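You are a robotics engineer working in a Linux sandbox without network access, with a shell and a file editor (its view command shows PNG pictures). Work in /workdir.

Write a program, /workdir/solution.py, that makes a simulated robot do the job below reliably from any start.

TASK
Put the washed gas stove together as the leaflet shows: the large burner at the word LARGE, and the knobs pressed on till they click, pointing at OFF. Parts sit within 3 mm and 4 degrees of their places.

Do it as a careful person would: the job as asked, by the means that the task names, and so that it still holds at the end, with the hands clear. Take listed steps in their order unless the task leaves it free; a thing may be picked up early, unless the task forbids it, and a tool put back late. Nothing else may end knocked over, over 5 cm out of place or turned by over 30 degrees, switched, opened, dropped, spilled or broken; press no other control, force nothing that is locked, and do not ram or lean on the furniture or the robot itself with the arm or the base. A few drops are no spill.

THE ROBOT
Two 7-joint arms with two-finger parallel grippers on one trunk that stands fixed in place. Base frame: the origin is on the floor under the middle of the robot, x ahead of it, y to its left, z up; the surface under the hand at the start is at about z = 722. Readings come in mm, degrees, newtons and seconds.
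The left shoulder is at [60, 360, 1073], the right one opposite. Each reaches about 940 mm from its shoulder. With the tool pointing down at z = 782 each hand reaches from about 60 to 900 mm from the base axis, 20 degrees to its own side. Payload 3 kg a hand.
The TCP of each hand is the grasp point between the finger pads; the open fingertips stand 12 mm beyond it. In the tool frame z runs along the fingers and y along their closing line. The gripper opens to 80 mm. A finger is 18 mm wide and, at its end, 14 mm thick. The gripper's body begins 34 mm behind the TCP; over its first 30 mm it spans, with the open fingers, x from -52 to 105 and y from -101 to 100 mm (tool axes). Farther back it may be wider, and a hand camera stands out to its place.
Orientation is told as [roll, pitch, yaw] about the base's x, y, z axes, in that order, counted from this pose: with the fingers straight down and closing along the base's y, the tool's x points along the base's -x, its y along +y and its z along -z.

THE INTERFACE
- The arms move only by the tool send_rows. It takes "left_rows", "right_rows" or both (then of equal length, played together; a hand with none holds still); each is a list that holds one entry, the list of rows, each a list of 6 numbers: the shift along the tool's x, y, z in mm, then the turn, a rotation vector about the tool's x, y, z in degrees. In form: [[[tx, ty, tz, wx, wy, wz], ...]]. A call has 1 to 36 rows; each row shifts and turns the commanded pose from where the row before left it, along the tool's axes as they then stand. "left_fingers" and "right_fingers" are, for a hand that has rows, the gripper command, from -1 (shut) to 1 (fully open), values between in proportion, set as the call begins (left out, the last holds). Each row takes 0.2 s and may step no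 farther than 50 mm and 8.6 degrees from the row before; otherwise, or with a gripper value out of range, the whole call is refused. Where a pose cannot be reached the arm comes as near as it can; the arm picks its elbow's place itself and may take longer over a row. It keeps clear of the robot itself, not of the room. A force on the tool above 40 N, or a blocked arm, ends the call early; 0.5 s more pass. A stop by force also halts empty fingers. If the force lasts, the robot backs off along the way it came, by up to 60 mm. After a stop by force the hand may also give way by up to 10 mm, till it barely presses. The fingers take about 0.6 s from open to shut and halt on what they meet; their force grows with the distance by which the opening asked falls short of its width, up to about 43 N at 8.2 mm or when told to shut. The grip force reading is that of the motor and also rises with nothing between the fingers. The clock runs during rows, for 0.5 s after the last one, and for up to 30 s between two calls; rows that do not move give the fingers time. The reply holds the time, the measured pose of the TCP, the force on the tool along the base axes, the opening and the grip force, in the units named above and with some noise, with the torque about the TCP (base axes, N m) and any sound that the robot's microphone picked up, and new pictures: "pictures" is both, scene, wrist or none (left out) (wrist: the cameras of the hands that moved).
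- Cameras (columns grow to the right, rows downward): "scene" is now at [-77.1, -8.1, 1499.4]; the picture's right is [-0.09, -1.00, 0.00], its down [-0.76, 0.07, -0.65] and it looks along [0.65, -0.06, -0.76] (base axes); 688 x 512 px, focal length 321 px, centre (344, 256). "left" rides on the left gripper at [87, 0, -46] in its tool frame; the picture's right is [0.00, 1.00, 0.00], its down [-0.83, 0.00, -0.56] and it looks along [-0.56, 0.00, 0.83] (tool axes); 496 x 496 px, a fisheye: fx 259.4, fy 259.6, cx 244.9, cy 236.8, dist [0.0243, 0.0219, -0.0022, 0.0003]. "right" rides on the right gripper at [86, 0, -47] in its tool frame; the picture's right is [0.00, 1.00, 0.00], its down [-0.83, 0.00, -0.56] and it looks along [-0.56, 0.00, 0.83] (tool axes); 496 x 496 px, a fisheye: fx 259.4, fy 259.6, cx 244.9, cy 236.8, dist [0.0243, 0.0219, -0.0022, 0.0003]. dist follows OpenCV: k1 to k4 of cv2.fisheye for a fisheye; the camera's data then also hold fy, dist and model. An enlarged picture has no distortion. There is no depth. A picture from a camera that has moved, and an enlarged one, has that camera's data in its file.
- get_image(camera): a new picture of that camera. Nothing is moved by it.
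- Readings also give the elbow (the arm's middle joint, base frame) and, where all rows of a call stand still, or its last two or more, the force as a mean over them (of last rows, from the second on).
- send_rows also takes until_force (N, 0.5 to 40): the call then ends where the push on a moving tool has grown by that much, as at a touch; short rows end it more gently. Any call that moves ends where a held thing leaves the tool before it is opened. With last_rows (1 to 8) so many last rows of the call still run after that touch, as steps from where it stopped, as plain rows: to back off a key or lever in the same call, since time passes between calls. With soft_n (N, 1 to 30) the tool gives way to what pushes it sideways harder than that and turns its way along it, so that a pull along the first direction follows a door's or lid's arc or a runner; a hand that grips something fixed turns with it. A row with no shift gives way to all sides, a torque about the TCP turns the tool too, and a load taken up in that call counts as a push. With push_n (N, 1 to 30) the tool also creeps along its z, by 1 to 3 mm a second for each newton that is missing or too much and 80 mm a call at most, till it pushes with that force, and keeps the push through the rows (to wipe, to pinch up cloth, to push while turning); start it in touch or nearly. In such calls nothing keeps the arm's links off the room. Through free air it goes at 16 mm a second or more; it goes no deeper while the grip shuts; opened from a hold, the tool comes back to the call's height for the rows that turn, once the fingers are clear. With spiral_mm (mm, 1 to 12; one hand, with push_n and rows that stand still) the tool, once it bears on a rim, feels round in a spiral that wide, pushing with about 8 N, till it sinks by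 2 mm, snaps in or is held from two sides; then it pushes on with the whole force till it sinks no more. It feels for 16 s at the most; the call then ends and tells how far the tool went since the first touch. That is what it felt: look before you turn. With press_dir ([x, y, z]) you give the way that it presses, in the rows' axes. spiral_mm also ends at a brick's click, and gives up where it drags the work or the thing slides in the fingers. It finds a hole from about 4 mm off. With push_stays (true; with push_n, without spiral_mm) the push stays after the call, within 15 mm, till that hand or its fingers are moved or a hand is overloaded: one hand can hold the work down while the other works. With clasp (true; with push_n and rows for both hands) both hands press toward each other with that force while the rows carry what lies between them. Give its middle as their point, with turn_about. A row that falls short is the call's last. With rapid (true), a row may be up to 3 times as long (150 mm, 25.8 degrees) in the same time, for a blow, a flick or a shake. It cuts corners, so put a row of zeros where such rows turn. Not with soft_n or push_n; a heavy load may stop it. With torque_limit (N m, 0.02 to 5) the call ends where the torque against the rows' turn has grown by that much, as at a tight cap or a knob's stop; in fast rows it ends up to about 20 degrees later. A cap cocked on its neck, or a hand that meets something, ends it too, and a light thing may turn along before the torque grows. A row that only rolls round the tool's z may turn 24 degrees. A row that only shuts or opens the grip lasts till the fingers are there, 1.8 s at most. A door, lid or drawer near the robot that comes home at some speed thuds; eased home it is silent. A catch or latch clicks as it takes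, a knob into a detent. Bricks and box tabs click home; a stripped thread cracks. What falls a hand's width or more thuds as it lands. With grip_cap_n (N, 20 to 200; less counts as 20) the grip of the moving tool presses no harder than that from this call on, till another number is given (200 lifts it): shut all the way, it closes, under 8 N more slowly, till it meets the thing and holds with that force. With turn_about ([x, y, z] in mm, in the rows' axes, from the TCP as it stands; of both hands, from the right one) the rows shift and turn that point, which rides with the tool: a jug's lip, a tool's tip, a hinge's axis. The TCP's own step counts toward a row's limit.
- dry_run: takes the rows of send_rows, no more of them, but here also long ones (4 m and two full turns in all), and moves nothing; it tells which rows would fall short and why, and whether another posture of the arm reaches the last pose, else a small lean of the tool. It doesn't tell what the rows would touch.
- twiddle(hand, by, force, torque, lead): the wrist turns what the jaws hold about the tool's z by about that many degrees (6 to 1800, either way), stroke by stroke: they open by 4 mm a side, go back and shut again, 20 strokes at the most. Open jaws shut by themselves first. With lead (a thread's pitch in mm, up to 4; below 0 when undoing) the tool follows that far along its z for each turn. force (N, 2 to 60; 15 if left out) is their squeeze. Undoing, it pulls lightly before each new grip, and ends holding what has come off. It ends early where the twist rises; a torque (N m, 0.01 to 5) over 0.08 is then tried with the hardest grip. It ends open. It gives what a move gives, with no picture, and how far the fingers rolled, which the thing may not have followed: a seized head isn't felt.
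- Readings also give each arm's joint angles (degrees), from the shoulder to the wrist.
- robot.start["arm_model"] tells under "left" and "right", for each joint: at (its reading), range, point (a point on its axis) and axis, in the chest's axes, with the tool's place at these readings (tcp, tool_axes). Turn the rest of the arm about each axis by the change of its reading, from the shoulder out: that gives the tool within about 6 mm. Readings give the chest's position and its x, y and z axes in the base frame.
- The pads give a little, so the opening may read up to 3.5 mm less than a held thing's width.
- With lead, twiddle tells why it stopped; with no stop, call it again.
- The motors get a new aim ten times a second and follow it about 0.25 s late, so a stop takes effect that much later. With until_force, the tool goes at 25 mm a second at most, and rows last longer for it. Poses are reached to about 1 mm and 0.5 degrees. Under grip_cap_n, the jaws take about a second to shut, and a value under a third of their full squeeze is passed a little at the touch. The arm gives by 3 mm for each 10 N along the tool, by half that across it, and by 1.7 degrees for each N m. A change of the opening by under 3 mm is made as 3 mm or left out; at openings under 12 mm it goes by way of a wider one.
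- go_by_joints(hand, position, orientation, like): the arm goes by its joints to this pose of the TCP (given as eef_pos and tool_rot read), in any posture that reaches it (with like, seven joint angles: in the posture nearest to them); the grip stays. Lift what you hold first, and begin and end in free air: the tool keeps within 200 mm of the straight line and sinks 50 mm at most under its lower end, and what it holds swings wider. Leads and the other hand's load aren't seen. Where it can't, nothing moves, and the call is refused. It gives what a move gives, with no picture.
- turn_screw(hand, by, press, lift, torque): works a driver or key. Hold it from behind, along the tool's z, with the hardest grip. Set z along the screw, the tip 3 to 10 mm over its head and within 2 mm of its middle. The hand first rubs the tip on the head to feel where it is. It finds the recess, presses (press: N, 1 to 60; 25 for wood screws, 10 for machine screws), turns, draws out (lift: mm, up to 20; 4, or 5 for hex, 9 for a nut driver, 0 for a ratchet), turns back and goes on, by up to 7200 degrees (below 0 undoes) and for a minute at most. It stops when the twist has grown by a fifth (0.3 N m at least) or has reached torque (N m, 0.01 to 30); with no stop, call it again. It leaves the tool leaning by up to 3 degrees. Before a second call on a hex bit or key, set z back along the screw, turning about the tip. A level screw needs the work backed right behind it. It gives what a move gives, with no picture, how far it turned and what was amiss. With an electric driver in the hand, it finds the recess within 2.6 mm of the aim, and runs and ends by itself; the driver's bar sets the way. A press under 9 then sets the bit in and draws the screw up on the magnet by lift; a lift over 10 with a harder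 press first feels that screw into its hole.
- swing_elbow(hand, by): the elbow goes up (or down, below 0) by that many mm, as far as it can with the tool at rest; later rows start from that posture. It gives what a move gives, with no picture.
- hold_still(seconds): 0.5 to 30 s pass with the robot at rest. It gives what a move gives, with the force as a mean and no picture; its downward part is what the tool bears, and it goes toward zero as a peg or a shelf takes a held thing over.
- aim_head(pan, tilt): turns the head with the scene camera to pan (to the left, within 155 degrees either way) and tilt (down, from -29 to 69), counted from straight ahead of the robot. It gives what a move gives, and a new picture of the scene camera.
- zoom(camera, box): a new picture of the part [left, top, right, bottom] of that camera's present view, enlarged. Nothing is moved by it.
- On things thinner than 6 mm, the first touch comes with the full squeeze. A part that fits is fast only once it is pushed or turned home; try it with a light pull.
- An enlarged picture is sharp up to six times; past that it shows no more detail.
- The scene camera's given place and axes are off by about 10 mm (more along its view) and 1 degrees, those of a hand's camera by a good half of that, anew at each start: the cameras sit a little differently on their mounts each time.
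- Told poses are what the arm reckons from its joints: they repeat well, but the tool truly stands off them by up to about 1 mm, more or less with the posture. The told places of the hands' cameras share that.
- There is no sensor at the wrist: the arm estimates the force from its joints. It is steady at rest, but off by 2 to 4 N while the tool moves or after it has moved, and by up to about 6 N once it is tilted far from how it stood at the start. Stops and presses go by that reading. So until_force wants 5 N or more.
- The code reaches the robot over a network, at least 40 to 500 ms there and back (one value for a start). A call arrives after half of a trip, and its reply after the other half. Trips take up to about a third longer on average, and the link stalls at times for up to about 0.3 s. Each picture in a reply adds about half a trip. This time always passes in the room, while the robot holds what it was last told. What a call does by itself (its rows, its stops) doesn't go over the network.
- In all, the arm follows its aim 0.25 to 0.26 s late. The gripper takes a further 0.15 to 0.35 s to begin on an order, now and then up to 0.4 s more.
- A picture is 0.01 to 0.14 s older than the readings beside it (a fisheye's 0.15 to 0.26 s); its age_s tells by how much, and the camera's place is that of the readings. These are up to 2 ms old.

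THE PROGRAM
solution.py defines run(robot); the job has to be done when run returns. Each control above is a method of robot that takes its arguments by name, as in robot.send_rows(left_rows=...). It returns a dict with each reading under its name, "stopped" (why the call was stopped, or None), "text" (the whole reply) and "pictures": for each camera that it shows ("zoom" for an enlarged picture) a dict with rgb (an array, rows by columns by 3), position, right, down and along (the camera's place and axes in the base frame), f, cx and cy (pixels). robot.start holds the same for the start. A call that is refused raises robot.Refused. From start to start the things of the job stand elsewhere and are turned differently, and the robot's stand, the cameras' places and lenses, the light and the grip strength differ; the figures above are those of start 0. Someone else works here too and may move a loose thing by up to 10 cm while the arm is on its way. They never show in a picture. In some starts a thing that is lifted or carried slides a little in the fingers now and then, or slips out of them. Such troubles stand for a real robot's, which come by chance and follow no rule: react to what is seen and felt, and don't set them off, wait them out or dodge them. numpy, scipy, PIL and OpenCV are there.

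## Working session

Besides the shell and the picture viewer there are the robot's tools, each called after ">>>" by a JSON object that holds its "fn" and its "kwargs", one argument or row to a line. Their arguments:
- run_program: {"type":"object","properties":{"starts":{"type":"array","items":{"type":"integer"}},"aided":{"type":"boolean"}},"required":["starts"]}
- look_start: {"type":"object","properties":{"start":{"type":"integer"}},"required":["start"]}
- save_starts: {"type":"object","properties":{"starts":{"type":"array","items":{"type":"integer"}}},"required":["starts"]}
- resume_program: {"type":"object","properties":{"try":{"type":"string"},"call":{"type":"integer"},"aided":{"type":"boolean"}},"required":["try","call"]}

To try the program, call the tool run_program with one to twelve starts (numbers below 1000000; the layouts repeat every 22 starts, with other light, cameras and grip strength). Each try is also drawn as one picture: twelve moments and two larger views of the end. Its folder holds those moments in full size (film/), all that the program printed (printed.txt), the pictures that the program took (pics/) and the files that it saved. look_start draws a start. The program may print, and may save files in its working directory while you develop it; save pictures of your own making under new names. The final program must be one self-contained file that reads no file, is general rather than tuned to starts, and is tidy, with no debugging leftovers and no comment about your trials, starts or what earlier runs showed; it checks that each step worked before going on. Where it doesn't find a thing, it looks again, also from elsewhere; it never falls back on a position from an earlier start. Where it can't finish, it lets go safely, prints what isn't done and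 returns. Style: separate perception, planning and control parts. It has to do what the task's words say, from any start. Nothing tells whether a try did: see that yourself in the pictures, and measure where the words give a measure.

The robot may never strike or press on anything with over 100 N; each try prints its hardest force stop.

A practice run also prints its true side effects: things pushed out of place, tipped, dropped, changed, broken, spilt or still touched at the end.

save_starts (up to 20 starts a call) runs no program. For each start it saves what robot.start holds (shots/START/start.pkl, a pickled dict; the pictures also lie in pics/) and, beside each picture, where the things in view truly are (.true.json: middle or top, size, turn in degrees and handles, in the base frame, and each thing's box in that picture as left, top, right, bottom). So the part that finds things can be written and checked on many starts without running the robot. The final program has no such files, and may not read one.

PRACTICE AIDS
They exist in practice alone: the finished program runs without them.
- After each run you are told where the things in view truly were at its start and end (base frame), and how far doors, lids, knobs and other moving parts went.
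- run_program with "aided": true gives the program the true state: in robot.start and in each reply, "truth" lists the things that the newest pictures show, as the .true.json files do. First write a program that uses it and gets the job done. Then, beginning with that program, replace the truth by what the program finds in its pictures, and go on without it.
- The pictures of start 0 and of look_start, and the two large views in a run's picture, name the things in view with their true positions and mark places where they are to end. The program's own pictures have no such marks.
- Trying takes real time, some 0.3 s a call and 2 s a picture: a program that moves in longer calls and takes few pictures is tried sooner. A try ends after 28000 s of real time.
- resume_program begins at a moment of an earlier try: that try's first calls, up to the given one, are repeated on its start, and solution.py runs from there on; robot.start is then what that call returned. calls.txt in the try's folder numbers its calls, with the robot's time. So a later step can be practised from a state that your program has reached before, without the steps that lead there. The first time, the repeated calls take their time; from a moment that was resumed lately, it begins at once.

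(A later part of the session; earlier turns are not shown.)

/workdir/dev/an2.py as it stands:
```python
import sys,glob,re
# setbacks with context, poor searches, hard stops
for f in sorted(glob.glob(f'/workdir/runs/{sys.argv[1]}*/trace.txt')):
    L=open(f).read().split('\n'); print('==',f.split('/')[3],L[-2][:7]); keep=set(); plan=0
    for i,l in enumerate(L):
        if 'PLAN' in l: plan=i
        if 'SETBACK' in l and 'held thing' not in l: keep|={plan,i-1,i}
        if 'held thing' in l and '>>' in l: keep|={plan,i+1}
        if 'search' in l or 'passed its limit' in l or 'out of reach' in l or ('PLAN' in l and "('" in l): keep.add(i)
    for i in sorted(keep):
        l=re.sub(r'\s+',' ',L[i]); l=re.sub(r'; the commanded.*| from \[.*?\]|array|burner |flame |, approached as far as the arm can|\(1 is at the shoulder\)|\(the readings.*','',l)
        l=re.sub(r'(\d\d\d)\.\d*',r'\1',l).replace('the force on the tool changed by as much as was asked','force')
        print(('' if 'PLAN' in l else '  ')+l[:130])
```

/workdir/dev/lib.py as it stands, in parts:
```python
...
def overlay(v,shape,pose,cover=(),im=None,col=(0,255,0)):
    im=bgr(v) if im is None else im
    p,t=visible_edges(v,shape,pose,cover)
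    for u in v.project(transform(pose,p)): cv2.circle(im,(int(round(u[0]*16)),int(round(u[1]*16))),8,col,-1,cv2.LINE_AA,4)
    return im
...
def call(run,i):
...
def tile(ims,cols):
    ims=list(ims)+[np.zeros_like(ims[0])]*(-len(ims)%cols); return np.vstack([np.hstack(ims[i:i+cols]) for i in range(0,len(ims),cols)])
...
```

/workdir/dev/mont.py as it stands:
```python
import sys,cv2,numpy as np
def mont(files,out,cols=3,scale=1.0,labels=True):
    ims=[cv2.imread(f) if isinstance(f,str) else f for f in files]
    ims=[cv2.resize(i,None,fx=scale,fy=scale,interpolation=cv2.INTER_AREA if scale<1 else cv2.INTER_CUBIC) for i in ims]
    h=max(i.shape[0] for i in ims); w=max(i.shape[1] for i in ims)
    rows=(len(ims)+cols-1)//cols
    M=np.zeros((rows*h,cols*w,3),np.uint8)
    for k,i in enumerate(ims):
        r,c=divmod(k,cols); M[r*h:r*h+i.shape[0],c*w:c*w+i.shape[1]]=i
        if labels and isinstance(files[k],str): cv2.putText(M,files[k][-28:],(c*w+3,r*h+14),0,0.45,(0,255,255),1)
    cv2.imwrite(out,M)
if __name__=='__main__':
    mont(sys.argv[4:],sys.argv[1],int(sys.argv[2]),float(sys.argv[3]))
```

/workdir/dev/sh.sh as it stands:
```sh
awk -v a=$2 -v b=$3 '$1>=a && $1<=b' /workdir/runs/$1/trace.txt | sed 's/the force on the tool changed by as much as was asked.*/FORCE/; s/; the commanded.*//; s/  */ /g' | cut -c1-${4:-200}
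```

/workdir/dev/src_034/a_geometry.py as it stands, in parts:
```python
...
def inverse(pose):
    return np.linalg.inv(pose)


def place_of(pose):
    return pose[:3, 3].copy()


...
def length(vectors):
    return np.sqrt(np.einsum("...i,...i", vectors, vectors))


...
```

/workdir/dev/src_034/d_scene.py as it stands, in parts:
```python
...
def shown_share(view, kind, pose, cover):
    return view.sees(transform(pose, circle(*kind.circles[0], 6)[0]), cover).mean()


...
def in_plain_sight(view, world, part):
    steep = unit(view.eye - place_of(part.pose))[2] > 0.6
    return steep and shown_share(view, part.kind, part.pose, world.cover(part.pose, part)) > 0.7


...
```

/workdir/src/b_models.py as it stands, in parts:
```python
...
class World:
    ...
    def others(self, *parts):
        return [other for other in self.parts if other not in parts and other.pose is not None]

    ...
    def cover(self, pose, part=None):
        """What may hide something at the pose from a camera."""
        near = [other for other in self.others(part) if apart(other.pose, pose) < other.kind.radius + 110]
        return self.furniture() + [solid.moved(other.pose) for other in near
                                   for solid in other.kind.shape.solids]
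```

>>> {"fn": "run_program", "kwargs": {
  "starts": [167,170,171,172,173,174,175,176,177,178,179,180]
}}

```text
start 167: the program ran to its end; ended at 856 s after 464 calls; force stops 0; side effects: none; picture: runs/037_start167/film.png
truly, at the start (base frame, mm): drip pan middle [383.0, 394.0, 734.0], turned 26.0 degrees; large burner base middle [772.0, 236.0, 743.0], turned -92.0 degrees; large flame ring middle [793.0, -54.0, 735.0], turned -90.0 degrees; large burner cap middle [606.0, 614.0, 735.0], turned -152.0 degrees; pan support middle [383.0, -394.0, 758.0], turned 107.0 degrees; drip pan middle [601.0, 406.0, 734.0], turned -85.0 degrees; small burner base middle [762.0, 127.0, 743.0], turned 179.0 degrees; small flame ring middle [754.0, -223.0, 735.0], turned 159.0 degrees; small burner cap middle [366.0, 578.0, 735.0], turned 148.0 degrees; pan support middle [622.0, -404.0, 758.0], turned 49.0 degrees; drip pan middle [794.0, 442.0, 734.0], turned 176.0 degrees; small burner base middle [780.0, 37.0, 743.0], turned 79.0 degrees; small flame ring middle [891.0, -285.0, 735.0], turned -12.0 degrees; small burner cap middle [480.0, 555.0, 735.0], turned -81.0 degrees; pan support middle [839.0, -466.0, 758.0], turned 27.0 degrees; stove knob middle [480.0, -529.0, 741.0], turned 4.0 degrees
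truly, at the end (base frame, mm): drip pan middle [594.0, 1.0, 806.0], turned -19.0 degrees; large burner base middle [508.0, 191.0, 817.0], turned -17.0 degrees; large flame ring middle [508.0, 191.0, 837.0], turned 165.0 degrees; large burner cap middle [508.0, 191.0, 846.0], turned 168.0 degrees; pan support middle [509.0, 191.0, 833.0], turned 180.0 degrees; drip pan middle [509.0, 192.0, 806.0], turned -115.0 degrees; small burner base middle [594.0, 1.0, 817.0], turned -90.0 degrees; small flame ring middle [508.0, -188.0, 837.0], turned 51.0 degrees; small burner cap middle [509.0, -188.0, 846.0], turned 57.0 degrees; pan support middle [593.0, 2.0, 833.0], turned 90.0 degrees; drip pan middle [508.0, -189.0, 806.0], turned 112.0 degrees; small burner base middle [508.0, -189.0, 817.0], turned 124.0 degrees; small flame ring middle [594.0, 1.0, 837.0], turned 4.0 degrees; small burner cap middle [594.0, 1.0, 846.0], turned -124.0 degrees; pan support middle [508.0, -189.0, 833.0], turned 90.0 degrees; stove knob middle [416.0, -64.0, 815.0], turned -90.0 degrees
Setback: the left arm was stopped (stopped in row 8 (left hand): the held thing left the tool; the commanded pose is now the measured one).
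The stove is put together.

start 170: the program ran to its end; ended at 895 s after 439 calls; force stops 0; side effects: none; picture: runs/037_start170/film.png
truly, at the start (base frame, mm): drip pan middle [292.0, 498.0, 717.0], turned 6.0 degrees; large burner base middle [722.0, 366.0, 727.0], turned -24.0 degrees; large flame ring middle [762.0, -22.0, 719.0], turned -49.0 degrees; large burner cap middle [326.0, 641.0, 719.0], turned 73.0 degrees; pan support middle [446.0, -353.0, 741.0], turned -165.0 degrees; drip pan middle [500.0, 455.0, 717.0], turned -83.0 degrees; small burner base middle [729.0, 190.0, 727.0], turned 74.0 degrees; small flame ring middle [777.0, -344.0, 719.0], turned -168.0 degrees; small burner cap middle [583.0, 646.0, 719.0], turned -46.0 degrees; pan support middle [644.0, -344.0, 741.0], turned -65.0 degrees; drip pan middle [775.0, 591.0, 717.0], turned -155.0 degrees; small burner base middle [773.0, -132.0, 727.0], turned -84.0 degrees; small flame ring middle [843.0, -219.0, 719.0], turned -178.0 degrees; small burner cap middle [455.0, 590.0, 719.0], turned 55.0 degrees; pan support middle [914.0, -400.0, 741.0], turned -1.0 degrees; stove knob middle [417.0, -496.0, 725.0], turned 67.0 degrees
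truly, at the end (base frame, mm): drip pan middle [500.0, -146.0, 789.0], turned -76.0 degrees; large burner base middle [445.0, 229.0, 801.0], turned -45.0 degrees; large flame ring middle [445.0, 229.0, 821.0], turned -86.0 degrees; large burner cap middle [444.0, 230.0, 830.0], turned 6.0 degrees; pan support middle [501.0, -146.0, 816.0], turned -172.0 degrees; drip pan middle [444.0, 229.0, 789.0], turned -119.0 degrees; small burner base middle [500.0, -147.0, 801.0], turned 8.0 degrees; small flame ring middle [500.0, -147.0, 821.0], turned -144.0 degrees; small burner cap middle [501.0, -146.0, 830.0], turned -127.0 degrees; pan support middle [557.0, 55.0, 816.0], turned -81.0 degrees; drip pan middle [557.0, 54.0, 789.0], turned 154.0 degrees; small burner base middle [557.0, 54.0, 801.0], turned -150.0 degrees; small flame ring middle [557.0, 54.0, 821.0], turned -155.0 degrees; small burner cap middle [556.0, 54.0, 830.0], turned -12.0 degrees; pan support middle [443.0, 229.0, 816.0], turned 99.0 degrees; stove knob middle [382.0, 28.0, 799.0], turned -82.0 degrees
The stove is put together.

start 171: the program ran to its end; ended at 1174 s after 565 calls; force stops 0; side effects: none; picture: runs/037_start171/film.png
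truly, at the start (base frame, mm): drip pan middle [393.0, 420.0, 722.0], turned -80.0 degrees; large burner base middle [704.0, 335.0, 731.0], turned 70.0 degrees; large flame ring middle [763.0, 48.0, 723.0], turned 65.0 degrees; large burner cap middle [545.0, 439.0, 723.0], turned -2.0 degrees; pan support middle [454.0, -359.0, 746.0], turned 161.0 degrees; drip pan middle [668.0, 694.0, 722.0], turned -40.0 degrees; small burner base middle [704.0, 231.0, 731.0], turned -72.0 degrees; small flame ring middle [773.0, -50.0, 723.0], turned -70.0 degrees; small burner cap middle [489.0, 573.0, 723.0], turned 167.0 degrees; pan support middle [669.0, -341.0, 746.0], turned -150.0 degrees; drip pan middle [724.0, 481.0, 722.0], turned -80.0 degrees; small burner base middle [724.0, 145.0, 731.0], turned -93.0 degrees; small flame ring middle [791.0, -160.0, 723.0], turned 106.0 degrees; small burner cap middle [232.0, 497.0, 723.0], turned -67.0 degrees; pan support middle [943.0, -236.0, 746.0], turned -168.0 degrees; stove knob middle [457.0, -569.0, 729.0], turned -118.0 degrees
truly, at the end (base frame, mm): drip pan middle [522.0, -137.0, 794.0], turned -130.0 degrees; large burner base middle [456.0, 238.0, 805.0], turned 140.0 degrees; large flame ring middle [457.0, 238.0, 825.0], turned 150.0 degrees; large burner cap middle [457.0, 238.0, 834.0], turned -23.0 degrees; pan support middle [457.0, 238.0, 821.0], turned -170.0 degrees; drip pan middle [457.0, 238.0, 794.0], turned -91.0 degrees; small burner base middle [573.0, 65.0, 805.0], turned 13.0 degrees; small flame ring middle [573.0, 65.0, 825.0], turned -46.0 degrees; small burner cap middle [522.0, -137.0, 834.0], turned 87.0 degrees; pan support middle [572.0, 65.0, 821.0], turned -170.0 degrees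; drip pan middle [573.0, 64.0, 794.0], turned -115.0 degrees; small burner base middle [522.0, -137.0, 805.0], turned -23.0 degrees; small flame ring middle [522.0, -136.0, 825.0], turned 42.0 degrees; small burner cap middle [573.0, 64.0, 834.0], turned -131.0 degrees; pan support middle [522.0, -136.0, 821.0], turned -170.0 degrees; stove knob middle [398.0, 35.0, 803.0], turned -80.0 degrees
Setback: the right arm was stopped (stopped in row 5 (right hand): the held thing left the tool; the commanded pose is now the measured one).
Setback: the small flame ring is no longer where it was seen.
The stove is put together.

start 172: the program ran to its end; ended at 1116 s after 616 calls; force stops 1, the hardest at 40 N; side effects: none; picture: runs/037_start172/film.png
truly, at the start (base frame, mm): drip pan middle [351.0, 407.0, 722.0], turned -97.0 degrees; large burner base middle [744.0, 245.0, 732.0], turned -91.0 degrees; large flame ring middle [730.0, -84.0, 724.0], turned -97.0 degrees; large burner cap middle [321.0, 550.0, 723.0], turned 115.0 degrees; pan support middle [366.0, -446.0, 746.0], turned 173.0 degrees; drip pan middle [588.0, 374.0, 722.0], turned -98.0 degrees; small burner base middle [697.0, 108.0, 732.0], turned -154.0 degrees; small flame ring middle [733.0, -179.0, 724.0], turned -87.0 degrees; small burner cap middle [419.0, 547.0, 723.0], turned -159.0 degrees; pan support middle [575.0, -414.0, 746.0], turned -91.0 degrees; drip pan middle [801.0, 408.0, 722.0], turned 44.0 degrees; small burner base middle [737.0, 18.0, 732.0], turned -79.0 degrees; small flame ring middle [744.0, -272.0, 724.0], turned -95.0 degrees; small burner cap middle [473.0, 627.0, 723.0], turned -48.0 degrees; pan support middle [809.0, -485.0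, 746.0], turned 152.0 degrees; stove knob middle [318.0, -623.0, 730.0], turned -71.0 degrees
truly, at the end (base frame, mm): drip pan middle [528.0, -17.0, 794.0], turned -141.0 degrees; large burner base middle [439.0, 172.0, 806.0], turned -120.0 degrees; large flame ring middle [440.0, 172.0, 826.0], turned -36.0 degrees; large burner cap middle [440.0, 172.0, 834.0], turned 55.0 degrees; pan support middle [528.0, -17.0, 821.0], turned -179.0 degrees; drip pan middle [440.0, 172.0, 794.0], turned -128.0 degrees; small burner base middle [445.0, -207.0, 806.0], turned -107.0 degrees; small flame ring middle [528.0, -17.0, 826.0], turned -71.0 degrees; small burner cap middle [446.0, -208.0, 834.0], turned 111.0 degrees; pan support middle [440.0, 172.0, 821.0], turned -89.0 degrees; drip pan middle [446.0, -208.0, 794.0], turned -15.0 degrees; small burner base middle [529.0, -17.0, 806.0], turned -101.0 degrees; small flame ring middle [445.0, -208.0, 826.0], turned -79.0 degrees; small burner cap middle [528.0, -16.0, 834.0], turned -122.0 degrees; pan support middle [445.0, -208.0, 821.0], turned -179.0 degrees; stove knob middle [351.0, -19.0, 803.0], turned -89.0 degrees
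Setback: the small flame ring is no longer where it was seen.
Setback: the left arm was stopped (stopped in row 8 (left hand): the held thing left the tool; the commanded pose is now the measured one).
Setback: the right arm was stopped (stopped in row 10 (right hand): the held thing left the tool; the commanded pose is now the measured one).
Setback: the hand met something on its way to the pan support.
Setback: the hand met something on its way to the pan support.
Setback: the hand met something on its way to the pan support.
Setback: the hand met something on its way to the pan support.
The stove is put together.

start 173: the program ran to its end; ended at 1138 s after 588 calls; force stops 0; side effects: none; picture: runs/037_start173/film.png
truly, at the start (base frame, mm): drip pan middle [462.0, 267.0, 726.0], turned -99.0 degrees; large burner base middle [820.0, 93.0, 735.0], turned -106.0 degrees; large flame ring middle [734.0, -237.0, 727.0], turned -110.0 degrees; large burner cap middle [417.0, 416.0, 727.0], turned -178.0 degrees; pan support middle [341.0, -489.0, 750.0], turned -105.0 degrees; drip pan middle [635.0, 258.0, 726.0], turned -8.0 degrees; small burner base middle [768.0, -8.0, 735.0], turned -75.0 degrees; small flame ring middle [719.0, -326.0, 727.0], turned -98.0 degrees; small burner cap middle [618.0, 468.0, 727.0], turned -95.0 degrees; pan support middle [556.0, -533.0, 750.0], turned -106.0 degrees; drip pan middle [902.0, 329.0, 726.0], turned 97.0 degrees; small burner base middle [726.0, -137.0, 735.0], turned 83.0 degrees; small flame ring middle [755.0, -461.0, 727.0], turned -163.0 degrees; small burner cap middle [594.0, 392.0, 727.0], turned -105.0 degrees; pan support middle [767.0, -619.0, 750.0], turned 139.0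 degrees; stove knob middle [285.0, -614.0, 733.0], turned -83.0 degrees
truly, at the end (base frame, mm): drip pan middle [505.0, 57.0, 798.0], turned -93.0 degrees; large burner base middle [506.0, 57.0, 809.0], turned -115.0 degrees; large flame ring middle [505.0, 58.0, 829.0], turned -164.0 degrees; large burner cap middle [505.0, 58.0, 838.0], turned 143.0 degrees; pan support middle [504.0, 57.0, 825.0], turned -9.0 degrees; drip pan middle [561.0, -144.0, 798.0], turned -44.0 degrees; small burner base middle [561.0, -144.0, 809.0], turned -144.0 degrees; small flame ring middle [448.0, -319.0, 829.0], turned -87.0 degrees; small burner cap middle [561.0, -143.0, 838.0], turned -149.0 degrees; pan support middle [448.0, -318.0, 825.0], turned -99.0 degrees; drip pan middle [448.0, -318.0, 798.0], turned 42.0 degrees; small burner base middle [448.0, -319.0, 809.0], turned -31.0 degrees; small flame ring middle [561.0, -144.0, 829.0], turned -127.0 degrees; small burner cap middle [448.0, -318.0, 838.0], turned -174.0 degrees; pan support middle [562.0, -143.0, 825.0], turned 171.0 degrees; stove knob middle [376.0, -181.0, 807.0], turned -99.0 degrees
Setback: the left arm was stopped (stopped in row 9 (left hand): the held thing left the tool; the commanded pose is now the measured one).
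Setback: the left arm was stopped (stopped in row 5 (left hand): the held thing left the tool; the commanded pose is now the measured one).
Setback: the small flame ring is no longer where it was seen.
Setback: the small flame ring is no longer where it was seen.
Setback: the small flame ring is no longer where it was seen.
The stove is put together.

start 174: the program ran to its end; ended at 849 s after 459 calls; force stops 0; side effects: none; picture: runs/037_start174/film.png
truly, at the start (base frame, mm): drip pan middle [365.0, 480.0, 728.0], turned -174.0 degrees; large burner base middle [803.0, 387.0, 738.0], turned -56.0 degrees; large flame ring middle [808.0, 45.0, 730.0], turned -60.0 degrees; large burner cap middle [645.0, 710.0, 730.0], turned -71.0 degrees; pan support middle [477.0, -335.0, 752.0], turned -78.0 degrees; drip pan middle [589.0, 527.0, 728.0], turned -69.0 degrees; small burner base middle [783.0, 266.0, 738.0], turned 78.0 degrees; small flame ring middle [876.0, -222.0, 730.0], turned -141.0 degrees; small burner cap middle [284.0, 593.0, 730.0], turned 166.0 degrees; pan support middle [668.0, -371.0, 752.0], turned -3.0 degrees; drip pan middle [814.0, 631.0, 728.0], turned -121.0 degrees; small burner base middle [801.0, 150.0, 738.0], turned -75.0 degrees; small flame ring middle [820.0, -134.0, 730.0], turned -97.0 degrees; small burner cap middle [410.0, 727.0, 730.0], turned 81.0 degrees; pan support middle [905.0, -358.0, 752.0], turned 4.0 degrees; stove knob middle [420.0, -459.0, 736.0], turned -161.0 degrees
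truly, at the end (base frame, mm): drip pan middle [536.0, -95.0, 800.0], turned 117.0 degrees; large burner base middle [496.0, 283.0, 812.0], turned -66.0 degrees; large flame ring middle [496.0, 283.0, 832.0], turned -38.0 degrees; large burner cap middle [496.0, 283.0, 841.0], turned -111.0 degrees; pan support middle [601.0, 105.0, 827.0], turned -84.0 degrees; drip pan middle [601.0, 103.0, 800.0], turned -108.0 degrees; small burner base middle [536.0, -95.0, 812.0], turned 23.0 degrees; small flame ring middle [601.0, 102.0, 832.0], turned -120.0 degrees; small burner cap middle [601.0, 103.0, 841.0], turned 97.0 degrees; pan support middle [536.0, -95.0, 827.0], turned 6.0 degrees; drip pan middle [496.0, 283.0, 800.0], turned -146.0 degrees; small burner base middle [600.0, 102.0, 812.0], turned -128.0 degrees; small flame ring middle [536.0, -94.0, 832.0], turned -91.0 degrees; small burner cap middle [536.0, -94.0, 841.0], turned -3.0 degrees; pan support middle [496.0, 282.0, 827.0], turned 96.0 degrees; stove knob middle [417.0, 149.0, 810.0], turned -83.0 degrees
The stove is put together.

start 175: the program ran to its end; ended at 814 s after 441 calls; force stops 0; side effects: none; picture: runs/037_start175/film.png
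truly, at the start (base frame, mm): drip pan middle [397.0, 472.0, 733.0], turned -79.0 degrees; large burner base middle [768.0, 355.0, 742.0], turned -10.0 degrees; large flame ring middle [785.0, 23.0, 734.0], turned -178.0 degrees; large burner cap middle [691.0, 652.0, 734.0], turned -170.0 degrees; pan support middle [455.0, -327.0, 757.0], turned -92.0 degrees; drip pan middle [619.0, 494.0, 733.0], turned -73.0 degrees; small burner base middle [787.0, 213.0, 742.0], turned -46.0 degrees; small flame ring middle [778.0, -60.0, 734.0], turned -78.0 degrees; small burner cap middle [535.0, 645.0, 734.0], turned -32.0 degrees; pan support middle [654.0, -337.0, 757.0], turned -81.0 degrees; drip pan middle [825.0, 518.0, 733.0], turned 81.0 degrees; small burner base middle [760.0, 117.0, 742.0], turned 109.0 degrees; small flame ring middle [808.0, -150.0, 734.0], turned -154.0 degrees; small burner cap middle [364.0, 639.0, 734.0], turned -8.0 degrees; pan support middle [935.0, -331.0, 757.0], turned -7.0 degrees; stove knob middle [511.0, -451.0, 740.0], turned 86.0 degrees
truly, at the end (base frame, mm): drip pan middle [519.0, -133.0, 805.0], turned -150.0 degrees; large burner base middle [489.0, 246.0, 816.0], turned -20.0 degrees; large flame ring middle [489.0, 245.0, 836.0], turned -174.0 degrees; large burner cap middle [490.0, 245.0, 845.0], turned 149.0 degrees; pan support middle [519.0, -134.0, 832.0], turned -86.0 degrees; drip pan middle [490.0, 246.0, 805.0], turned -98.0 degrees; small burner base middle [518.0, -134.0, 816.0], turned -102.0 degrees; small flame ring middle [588.0, 62.0, 836.0], turned 151.0 degrees; small burner cap middle [518.0, -133.0, 845.0], turned -103.0 degrees; pan support middle [589.0, 63.0, 832.0], turned -86.0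 degrees; drip pan middle [588.0, 62.0, 805.0], turned 41.0 degrees; small burner base middle [588.0, 62.0, 816.0], turned -171.0 degrees; small flame ring middle [518.0, -134.0, 836.0], turned -135.0 degrees; small burner cap middle [588.0, 62.0, 845.0], turned -78.0 degrees; pan support middle [490.0, 245.0, 832.0], turned 94.0 degrees; stove knob middle [407.0, 114.0, 814.0], turned -86.0 degrees
The stove is put together.

start 176: the program ran to its end; ended at 822 s after 442 calls; force stops 0; side effects: none; picture: runs/037_start176/film.png
truly, at the start (base frame, mm): drip pan middle [380.0, 336.0, 720.0], turned -90.0 degrees; large burner base middle [799.0, 230.0, 730.0], turned -93.0 degrees; large flame ring middle [763.0, -74.0, 722.0], turned 156.0 degrees; large burner cap middle [529.0, 562.0, 721.0], turned 88.0 degrees; pan support middle [400.0, -453.0, 744.0], turned -147.0 degrees; drip pan middle [591.0, 419.0, 720.0], turned -179.0 degrees; small burner base middle [793.0, 132.0, 730.0], turned -97.0 degrees; small flame ring middle [824.0, -206.0, 722.0], turned -114.0 degrees; small burner cap middle [436.0, 478.0, 721.0], turned -20.0 degrees; pan support middle [611.0, -476.0, 744.0], turned -78.0 degrees; drip pan middle [814.0, 434.0, 720.0], turned 16.0 degrees; small burner base middle [792.0, 39.0, 730.0], turned -96.0 degrees; small flame ring middle [921.0, -224.0, 722.0], turned -14.0 degrees; small burner cap middle [626.0, 600.0, 721.0], turned -106.0 degrees; pan support middle [810.0, -479.0, 744.0], turned -154.0 degrees; stove knob middle [364.0, -636.0, 728.0], turned -96.0 degrees
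truly, at the end (base frame, mm): drip pan middle [490.0, 151.0, 792.0], turned -119.0 degrees; large burner base middle [490.0, 149.0, 804.0], turned -135.0 degrees; large flame ring middle [490.0, 150.0, 824.0], turned 98.0 degrees; large burner cap middle [491.0, 150.0, 832.0], turned 30.0 degrees; pan support middle [491.0, 151.0, 819.0], turned -88.0 degrees; drip pan middle [582.0, -37.0, 792.0], turned 139.0 degrees; small burner base middle [505.0, -230.0, 804.0], turned -154.0 degrees; small flame ring middle [505.0, -230.0, 824.0], turned -112.0 degrees; small burner cap middle [505.0, -230.0, 832.0], turned -92.0 degrees; pan support middle [505.0, -229.0, 819.0], turned -88.0 degrees; drip pan middle [505.0, -230.0, 792.0], turned -41.0 degrees; small burner base middle [582.0, -36.0, 804.0], turned -109.0 degrees; small flame ring middle [583.0, -37.0, 824.0], turned -12.0 degrees; small burner cap middle [583.0, -37.0, 832.0], turned -164.0 degrees; pan support middle [583.0, -36.0, 819.0], turned -178.0 degrees; stove knob middle [405.0, -44.0, 802.0], turned -88.0 degrees
The stove is put together.

start 177: the program ran to its end; ended at 998 s after 478 calls; force stops 0; side effects: none; picture: runs/037_start177/film.png
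truly, at the start (base frame, mm): drip pan middle [382.0, 229.0, 717.0], turned -80.0 degrees; large burner base middle [765.0, 186.0, 726.0], turned 104.0 degrees; large flame ring middle [823.0, -130.0, 718.0], turned -75.0 degrees; large burner cap middle [414.0, 400.0, 718.0], turned 169.0 degrees; pan support middle [500.0, -526.0, 741.0], turned -95.0 degrees; drip pan middle [583.0, 268.0, 717.0], turned -75.0 degrees; small burner base middle [750.0, 71.0, 726.0], turned -52.0 degrees; small flame ring middle [813.0, -233.0, 718.0], turned 60.0 degrees; small burner cap middle [481.0, 505.0, 718.0], turned -98.0 degrees; pan support middle [688.0, -494.0, 741.0], turned -76.0 degrees; drip pan middle [807.0, 379.0, 717.0], turned -161.0 degrees; small burner base middle [766.0, -24.0, 726.0], turned -90.0 degrees; small flame ring middle [867.0, -312.0, 718.0], turned -92.0 degrees; small burner cap middle [585.0, 419.0, 718.0], turned -140.0 degrees; pan support middle [894.0, -552.0, 741.0], turned -161.0 degrees; stove knob middle [466.0, -690.0, 724.0], turned -83.0 degrees
truly, at the end (base frame, mm): drip pan middle [564.0, -321.0, 789.0], turned 92.0 degrees; large burner base middle [501.0, 55.0, 801.0], turned 53.0 degrees; large flame ring middle [501.0, 55.0, 820.0], turned -51.0 degrees; large burner cap middle [501.0, 54.0, 829.0], turned 119.0 degrees; pan support middle [616.0, -119.0, 816.0], turned -80.0 degrees; drip pan middle [615.0, -119.0, 789.0], turned -111.0 degrees; small burner base middle [616.0, -119.0, 801.0], turned 32.0 degrees; small flame ring middle [563.0, -321.0, 820.0], turned -80.0 degrees; small burner cap middle [616.0, -119.0, 829.0], turned -163.0 degrees; pan support middle [564.0, -321.0, 816.0], turned -80.0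 degrees; drip pan middle [501.0, 54.0, 789.0], turned 160.0 degrees; small burner base middle [563.0, -321.0, 801.0], turned 145.0 degrees; small flame ring middle [615.0, -119.0, 820.0], turned -83.0 degrees; small burner cap middle [564.0, -321.0, 829.0], turned -25.0 degrees; pan support middle [501.0, 54.0, 816.0], turned -81.0 degrees; stove knob middle [441.0, -149.0, 798.0], turned -80.0 degrees
Setback: the left arm was stopped (stopped in row 6 (left hand): the held thing left the tool; the commanded pose is now the measured one).
The stove is put together.

start 178: the program ran to its end; ended at 1173 s after 581 calls; force stops 0; side effects: none; picture: runs/037_start178/film.png
truly, at the start (base frame, mm): drip pan middle [267.0, 636.0, 725.0], turned -94.0 degrees; large burner base middle [663.0, 546.0, 735.0], turned 73.0 degrees; large flame ring middle [721.0, 248.0, 727.0], turned -89.0 degrees; large burner cap middle [367.0, 820.0, 727.0], turned -72.0 degrees; pan support middle [446.0, -175.0, 749.0], turned -81.0 degrees; drip pan middle [466.0, 627.0, 725.0], turned -77.0 degrees; small burner base middle [674.0, 440.0, 735.0], turned -84.0 degrees; small flame ring middle [749.0, 88.0, 727.0], turned -168.0 degrees; small burner cap middle [610.0, 864.0, 727.0], turned 8.0 degrees; pan support middle [632.0, -131.0, 749.0], turned -76.0 degrees; drip pan middle [688.0, 730.0, 725.0], turned 1.0 degrees; small burner base middle [702.0, 355.0, 735.0], turned -22.0 degrees; small flame ring middle [885.0, 76.0, 727.0], turned 96.0 degrees; small burner cap middle [481.0, 877.0, 727.0], turned 132.0 degrees; pan support middle [869.0, -173.0, 749.0], turned 91.0 degrees; stove knob middle [481.0, -305.0, 733.0], turned 73.0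 degrees
truly, at the end (base frame, mm): drip pan middle [492.0, 54.0, 797.0], turned 174.0 degrees; large burner base middle [405.0, 424.0, 809.0], turned 72.0 degrees; large flame ring middle [405.0, 424.0, 829.0], turned 0.0 degrees; large burner cap middle [405.0, 424.0, 838.0], turned -118.0 degrees; pan support middle [407.0, 424.0, 824.0], turned 13.0 degrees; drip pan middle [532.0, 258.0, 797.0], turned -94.0 degrees; small burner base middle [492.0, 55.0, 809.0], turned -26.0 degrees; small flame ring middle [531.0, 259.0, 829.0], turned -140.0 degrees; small burner cap middle [492.0, 54.0, 838.0], turned -70.0 degrees; pan support middle [532.0, 259.0, 824.0], turned -77.0 degrees; drip pan middle [406.0, 424.0, 797.0], turned -16.0 degrees; small burner base middle [531.0, 259.0, 809.0], turned 51.0 degrees; small flame ring middle [492.0, 54.0, 829.0], turned -134.0 degrees; small burner cap middle [531.0, 259.0, 838.0], turned 71.0 degrees; pan support middle [492.0, 55.0, 824.0], turned 103.0 degrees; stove knob middle [344.0, 281.0, 807.0], turned -77.0 degrees
Setback: the right arm can't reach a place to look from.
Setback: the small flame ring wouldn't slide nearer.
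Setback: the small burner cap is no longer where it was seen.
Setback: the left arm was stopped (stopped in row 22 (left hand): the held thing left the tool; the commanded pose is now the measured one).
The stove is put together.

start 179: the program ran to its end; ended at 958 s after 460 calls; force stops 0; side effects: none; picture: runs/037_start179/film.png
truly, at the start (base frame, mm): drip pan middle [508.0, 578.0, 720.0], turned -179.0 degrees; large burner base middle [884.0, 152.0, 729.0], turned -14.0 degrees; large flame ring middle [810.0, -152.0, 721.0], turned -160.0 degrees; large burner cap middle [678.0, 508.0, 721.0], turned -29.0 degrees; pan support middle [416.0, -395.0, 744.0], turned -77.0 degrees; drip pan middle [612.0, 379.0, 720.0], turned -7.0 degrees; small burner base middle [842.0, 60.0, 729.0], turned 72.0 degrees; small flame ring middle [850.0, -323.0, 721.0], turned 1.0 degrees; small burner cap middle [475.0, 342.0, 721.0], turned -70.0 degrees; pan support middle [616.0, -423.0, 744.0], turned -100.0 degrees; drip pan middle [958.0, 335.0, 720.0], turned 152.0 degrees; small burner base middle [823.0, -47.0, 729.0], turned -105.0 degrees; small flame ring middle [767.0, -322.0, 721.0], turned -89.0 degrees; small burner cap middle [487.0, 432.0, 721.0], turned -83.0 degrees; pan support middle [858.0, -486.0, 744.0], turned 146.0 degrees; stove knob middle [367.0, -573.0, 727.0], turned 53.0 degrees
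truly, at the end (base frame, mm): drip pan middle [583.0, 162.0, 792.0], turned 129.0 degrees; large burner base middle [583.0, 162.0, 803.0], turned -22.0 degrees; large flame ring middle [583.0, 162.0, 823.0], turned 148.0 degrees; large burner cap middle [583.0, 162.0, 832.0], turned -66.0 degrees; pan support middle [583.0, 163.0, 819.0], turned -7.0 degrees; drip pan middle [537.0, -215.0, 792.0], turned -63.0 degrees; small burner base middle [643.0, -36.0, 803.0], turned 64.0 degrees; small flame ring middle [643.0, -37.0, 823.0], turned 24.0 degrees; small burner cap middle [537.0, -215.0, 832.0], turned -127.0 degrees; pan support middle [537.0, -215.0, 819.0], turned -97.0 degrees; drip pan middle [645.0, -37.0, 792.0], turned 122.0 degrees; small burner base middle [537.0, -215.0, 803.0], turned -97.0 degrees; small flame ring middle [536.0, -215.0, 823.0], turned -141.0 degrees; small burner cap middle [643.0, -37.0, 832.0], turned -121.0 degrees; pan support middle [645.0, -37.0, 819.0], turned 173.0 degrees; stove knob middle [468.0, -15.0, 801.0], turned -97.0 degrees
The stove is put together.

start 180: the program ran to its end; ended at 938 s after 501 calls; force stops 0; side effects: none; picture: runs/037_start180/film.png
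truly, at the start (base frame, mm): drip pan middle [533.0, 391.0, 728.0], turned -107.0 degrees; large burner base middle [838.0, 171.0, 738.0], turned -101.0 degrees; large flame ring middle [750.0, -192.0, 730.0], turned 180.0 degrees; large burner cap middle [578.0, 597.0, 730.0], turned 80.0 degrees; pan support middle [339.0, -400.0, 752.0], turned 48.0 degrees; drip pan middle [711.0, 335.0, 728.0], turned -108.0 degrees; small burner base middle [818.0, 84.0, 738.0], turned 169.0 degrees; small flame ring middle [680.0, -382.0, 730.0], turned 167.0 degrees; small burner cap middle [863.0, 496.0, 730.0], turned 18.0 degrees; pan support middle [533.0, -411.0, 752.0], turned 74.0 degrees; drip pan middle [936.0, 299.0, 728.0], turned -109.0 degrees; small burner base middle [823.0, -1.0, 738.0], turned -18.0 degrees; small flame ring middle [723.0, -309.0, 730.0], turned -129.0 degrees; small burner cap middle [749.0, 576.0, 730.0], turned 93.0 degrees; pan support middle [755.0, -544.0, 752.0], turned 13.0 degrees; stove knob middle [266.0, -547.0, 736.0], turned -168.0 degrees
truly, at the end (base frame, mm): drip pan middle [561.0, 174.0, 800.0], turned -119.0 degrees; large burner base middle [561.0, 174.0, 812.0], turned 36.0 degrees; large flame ring middle [562.0, 174.0, 832.0], turned 107.0 degrees; large burner cap middle [561.0, 174.0, 841.0], turned 37.0 degrees; pan support middle [602.0, -30.0, 827.0], turned 77.0 degrees; drip pan middle [602.0, -30.0, 800.0], turned -150.0 degrees; small burner base middle [477.0, -197.0, 812.0], turned 141.0 degrees; small flame ring middle [602.0, -30.0, 832.0], turned 154.0 degrees; small burner cap middle [477.0, -197.0, 841.0], turned 101.0 degrees; pan support middle [477.0, -196.0, 827.0], turned 77.0 degrees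; drip pan middle [477.0, -197.0, 800.0], turned -137.0 degrees; small burner base middle [602.0, -30.0, 812.0], turned -16.0 degrees; small flame ring middle [477.0, -198.0, 832.0], turned 173.0 degrees; small burner cap middle [601.0, -30.0, 841.0], turned 36.0 degrees; pan support middle [561.0, 175.0, 827.0], turned 77.0 degrees; stove knob middle [430.0, 9.0, 810.0], turned -103.0 degrees
Setback: the drip pan is no longer where it was seen.
Setback: the left arm was stopped (stopped in row 4 (left hand): the held thing left the tool; the commanded pose is now the measured one).
The stove is put together.
```

```bash
cd /workdir && for s in 172 173 178 171; do python3 dev/an2.py 037_start$s | grep -v "^ *$" | cut -c1-120; done
```

```text
== 037_start172 1116.2 
 333 PLAN right small ring [ 745 -272 715] pitch 0 cost 3 middle burner
   345 #32 fit_resting small ring 0.40+0.03 [-3.8 0.3 -0.8][-1. 1. 0.]
   345 SETBACK the small ring is no longer where it was seen
   372 #36 search small ring 0.73+0.67 at [ 676 -237 715 ] tilt 0
 526 PLAN left large cap [320 549 715] pitch 0 cost 11 left burner
   544 at [444, 429, 764] [0.4, 0.2, -9.2] F [-0.9, -1.0, 1.1] o 7.0 [ 24. 22. -24. 152 47. 11. -54.]
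   585 #67 search large cap 1.00+0.91 at [363 523 715] tilt 0
 628 PLAN right pan support [ 573 -414 715] pitch 0 cost 8 left burner
   644 at [528, -315, 917] [-0.4, 0.1, 65.3] F [-1.0, 0.1, 1.3] o 0.0 [ 17. 1. -11. 143 -0. 36. -60.]
   665 #78 search pan support 0.77+0.63 at [ 572 -330 758] tilt 40
 665 PLAN right pan support [ 572 -330 758] pitch 0 cost 65 middle burner
   688 at [609, -392, 802] [30.5, 26.9, -36.5] F [0.2, 1.8, -0.2] o 23.2 [ -5. 33. -8. 116 54. 57. -10.]
   688 SETBACK the hand met something on its way to the pan support
   710 #82 search pan support 0.84+0.59 at [ 575 -332 758 ] tilt 39
 710 PLAN right pan support [ 575 -332 758 ] pitch 0 cost 64 middle burner
   734 at [540, -343, 844] [30.3, 25.6, -35.5] F [0.9, 2.4, -0.8] o 23.0 [ -9. 18. 1. 134 53. 50. -9.]
   734 SETBACK the hand met something on its way to the pan support
   756 #86 search pan support 0.87+0.58 at [ 576 -332 757] tilt 39
 756 PLAN right pan support [ 576 -332 757] pitch 29 cost 75 left burner
   775 at [614, -339, 850] [26.0, -0.7, 53.1] F [1.5, 1.5, 2.2] o 23.2 [-18. 32. 17. 109 7. 62. -59.]
   775 SETBACK the hand met something on its way to the pan support
   796 #90 search pan support 0.85+0.56 at [ 575 -332 757] tilt 39
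 796 PLAN right pan support [ 575 -332 757] pitch 29 cost 76 left burner
   816 at [537, -342, 849] [-26.7, 0.4, 129] F [0.9, 1.7, -1.1] o 22.7 [ -62. 24. 55. 153 -7. -5. -135]
   816 SETBACK the hand met something on its way to the pan support
   847 #94 search pan support 0.84+0.56 at [ 576 -333 757] tilt 38
   912 >> stopped in row 1 (right hand): the force on the tool passed its limit at 40 N 
== 037_start173 1138.3 
 158 PLAN left drip pan [901 328 719] pitch 24 cost 78 right burner
   179 at [888, 239, 777] [-0.2, 24.2, 178] F [-0.7, 1.8, 0.8] o 0.0 [ 1. 70. 12. 60. -25. 28. -159]
   216 #9 search drip pan 0.77+0.77 at [890 255 718] tilt 0
 260 PLAN left drip pan [461 267 719] pitch 0 cost 11 left burner
   280 at [503, 260, 764] [-0.1, 0.1, -57.8] F [-1.8, 2.2, -0.8] o 7.7 [ 22. 24. -7. 143 13. 13. -54.]
   313 #19 search drip pan 0.76+0.71 at [461 266 719 ] tilt 0
 506 PLAN right small ring [ 718 -326 719] pitch 0 cost 14 right burner
   520 #46 fit_resting small ring 0.29+0.09 [-1.8 -3.3 0.2][-0. 0.8 -0. ]
   520 SETBACK the small ring is no longer where it was seen
   550 #50 search small ring 0.61+0.62 at [ 656 -387 719] tilt 0
   585 #51 search small ring 0.64+0.59 at [ 657 -387 718] tilt 0
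 638 PLAN right small ring [ 657 -387 719] pitch 10 cost 48 right burner
   651 #58 fit_resting small ring 0.00+0.00 [-4.3 -4.3 0. ][0. 0. 0.]
   651 SETBACK the small ring is no longer where it was seen
   672 #62 search small ring 0.66+0.58 at [ 656 -387 718] tilt 0
 672 PLAN right small ring [ 656 -387 719] pitch 10 cost 66 right burner
   705 #64 fit_resting small ring 0.00+0.00 [-4.3 -4.3 0. ][0. 0. 0.]
   705 SETBACK the small ring is no longer where it was seen
   726 #68 search small ring 0.65+0.57 at [ 656 -387 718] tilt 0
== 037_start178 1172.8 
   74.5 SETBACK the right arm can't reach a place to look from
 397 PLAN left small ring [885 75.1 718] pitch 33 cost 14 ('hook', ([809, 101, 718]))
   417 at [803, 53.1, 743] [-0.4, 33.2, 160] F [0.3, -0.6, -1.0] o 79.9 [ 15. 66. 6. 75. -36. 6. -149]
   417 SETBACK the small ring wouldn't slide nearer
   455 #46 search small ring 0.74+0.70 at [821 96.6 717] tilt 0
 507 PLAN left small cap [610 863 718] pitch 0 cost 11 right burner
   520 #54 fit_resting small cap 0.41+0.03 [-1.3 1.1 -0. ][-0.4 -0.8 -0. ]
   520 SETBACK the small cap is no longer where it was seen
   555 #58 search small cap 1.00+0.89 at [570 787 717] tilt 0
 923 PLAN left knob [ 480 -304 718] pitch 10 cost 145 left spindle
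   948 at [555, -112, 869] [0.1, 10.1, -153] F [-0.1, -0.5, 1.5] o 0.0 [ 11. 46. 42. 95. -49. 55. -80.]
  1005 #115 search knob 0.95+0.83 at [548 -96.7 717] tilt 0
1026 PLAN right knob [548 -96.7 718] pitch 10 cost 157 ('tip', ([ 583, -253, 721]))
  1069 #118 search knob 0.93+0.83 at [ 584 -248 717] tilt 0
== 037_start171 1173.5 
 417 PLAN right small ring [772 -49.5 715] pitch 0 cost 18 middle burner
   437 at [772, -50.0, 853] [-0.1, 0.4, -171] F [0.9, 1.8, -1.1] o 0.0 [ 22. 58. 2. 61. -2. 61. -164]
   488 #46 search small ring 0.77+0.71 at [775 -44.3 714] tilt 0
 488 PLAN right small ring [775 -44.3 715] pitch 0 cost 24 middle burner
   507 #48 fit_resting small ring 0.28+0.05 [-2. 4.7 0.7][-0.7 -2. -0. ]
   507 SETBACK the small ring is no longer where it was seen
   560 #52 search small ring 0.66+0.63 at [717 -63.5 713] tilt 0
   604 #53 search small ring 0.68+0.62 at [717 -63.2 714] tilt 0
   643 #55 search small ring 0.68+0.63 at [717 -63.2 714] tilt 0
   666 #57 search small ring 0.69+0.64 at [717 -63.2 714] tilt 0
 842 PLAN right pan support [ 941 -236 715] pitch 42 cost -44 ('hook', ([ 812, -254, 715]))
```

```bash
cd /workdir/dev && bash sh.sh 037_start171 560 700 140 | grep -v routes; cat > q11.py <<'E'
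from lib import *
ims=[]
for run,i in (('037_start171',54),('037_start171',56),('037_start173',58),('037_start172',82)):
    a=call(run,i); v=a[0][0] if isinstance(a[0],list) else a[0]; W=a[1]
    xy={'1':(717,-63),'3':(657,-387),'2':(575,-332)}[run[-1]]
    p=min(W.others(),key=lambda p:length(place_of(p.pose)[:2]-xy))
    print(run,i,p.kind.name,place_of(inverse(W.stove)@p.pose),shown_share(v,p.kind,p.pose,W.cover(p.pose,p)),in_plain_sight(v,W,p))
    ims.append(overlay(v,p.kind.shape,p.pose,W.cover(p.pose,p)))
cv2.imwrite('o.png',tile(ims,2))
E
python3 q11.py
```

```text
 560.6 #52 search small flame ring 0.66+0.63 at [717. -63.5 713.8] from [775.2 -43.9 715.1] tilt 0
 592.6 UNWIND right 131.6 [ 21. 12. 2. 102. -0. 65. -71.] None
 604.9 #53 search small flame ring 0.68+0.62 at [717.2 -63.2 714.7] from [717. -63.5 715.1] tilt 0
 604.9 PLAN right small flame ring [717.2 -63.2 715.1] pitch 10 cost 71 middle burner
 631.2 #54 take_stock 0 seen; lost [] moved []
 643.8 #55 search small flame ring 0.68+0.63 at [717. -63.2 714.7] from [717.2 -63.2 715.1] tilt 0
 643.8 PLAN right small flame ring [717. -63.2 715.1] pitch 10 cost 131 middle burner
 653.7 #56 take_stock 0 seen; lost [] moved []
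 666.1 #57 search small flame ring 0.69+0.64 at [717.1 -63.2 714.7] from [717. -63.2 715.1] tilt 0
 666.1 PLAN right small flame ring [717.1 -63.2 715.1] pitch 18 cost 170 middle burner
 676.4 #58 take_stock 1 seen; lost [] moved []
 682.9 #59 fit_resting small flame ring 0.89+0.51 [-0.2 -0.1 -0.7][-0.1 -0.2 -0. ]
 688.8 #60 fit_held 0.88+0.60 [-1.5 -0.1 0.7][-0. -0. 0.]
 688.8 #61 fit_guide 0.82+0.67 [ 0.3 0.8 -0.4]
 693.8 felt True [-0.3 0.6 -0.4] [ 1.7 -1.4 -0.8]
 694.9 felt True [-0.1 -0.3 0.5] [ 1.4 -0.4 -0.8]
 698.3 #62 fit_resting small flame ring 0.75+0.60 [-0.7 -1.1 -0.1][-0.2 -0.5 -0. ]
037_start171 54 small flame ring [ 185.19 -151.04  -72.  ] 0.42857142857142855 False
037_start171 56 small flame ring [ 184.99 -150.99  -72.  ] 0.42857142857142855 False
037_start173 58 small flame ring [ 197.68 -226.48  -72.  ] 0.0 False
037_start172 82 pan support [ 105.85 -313.94  -72.  ] 0.547945205479452 False
```

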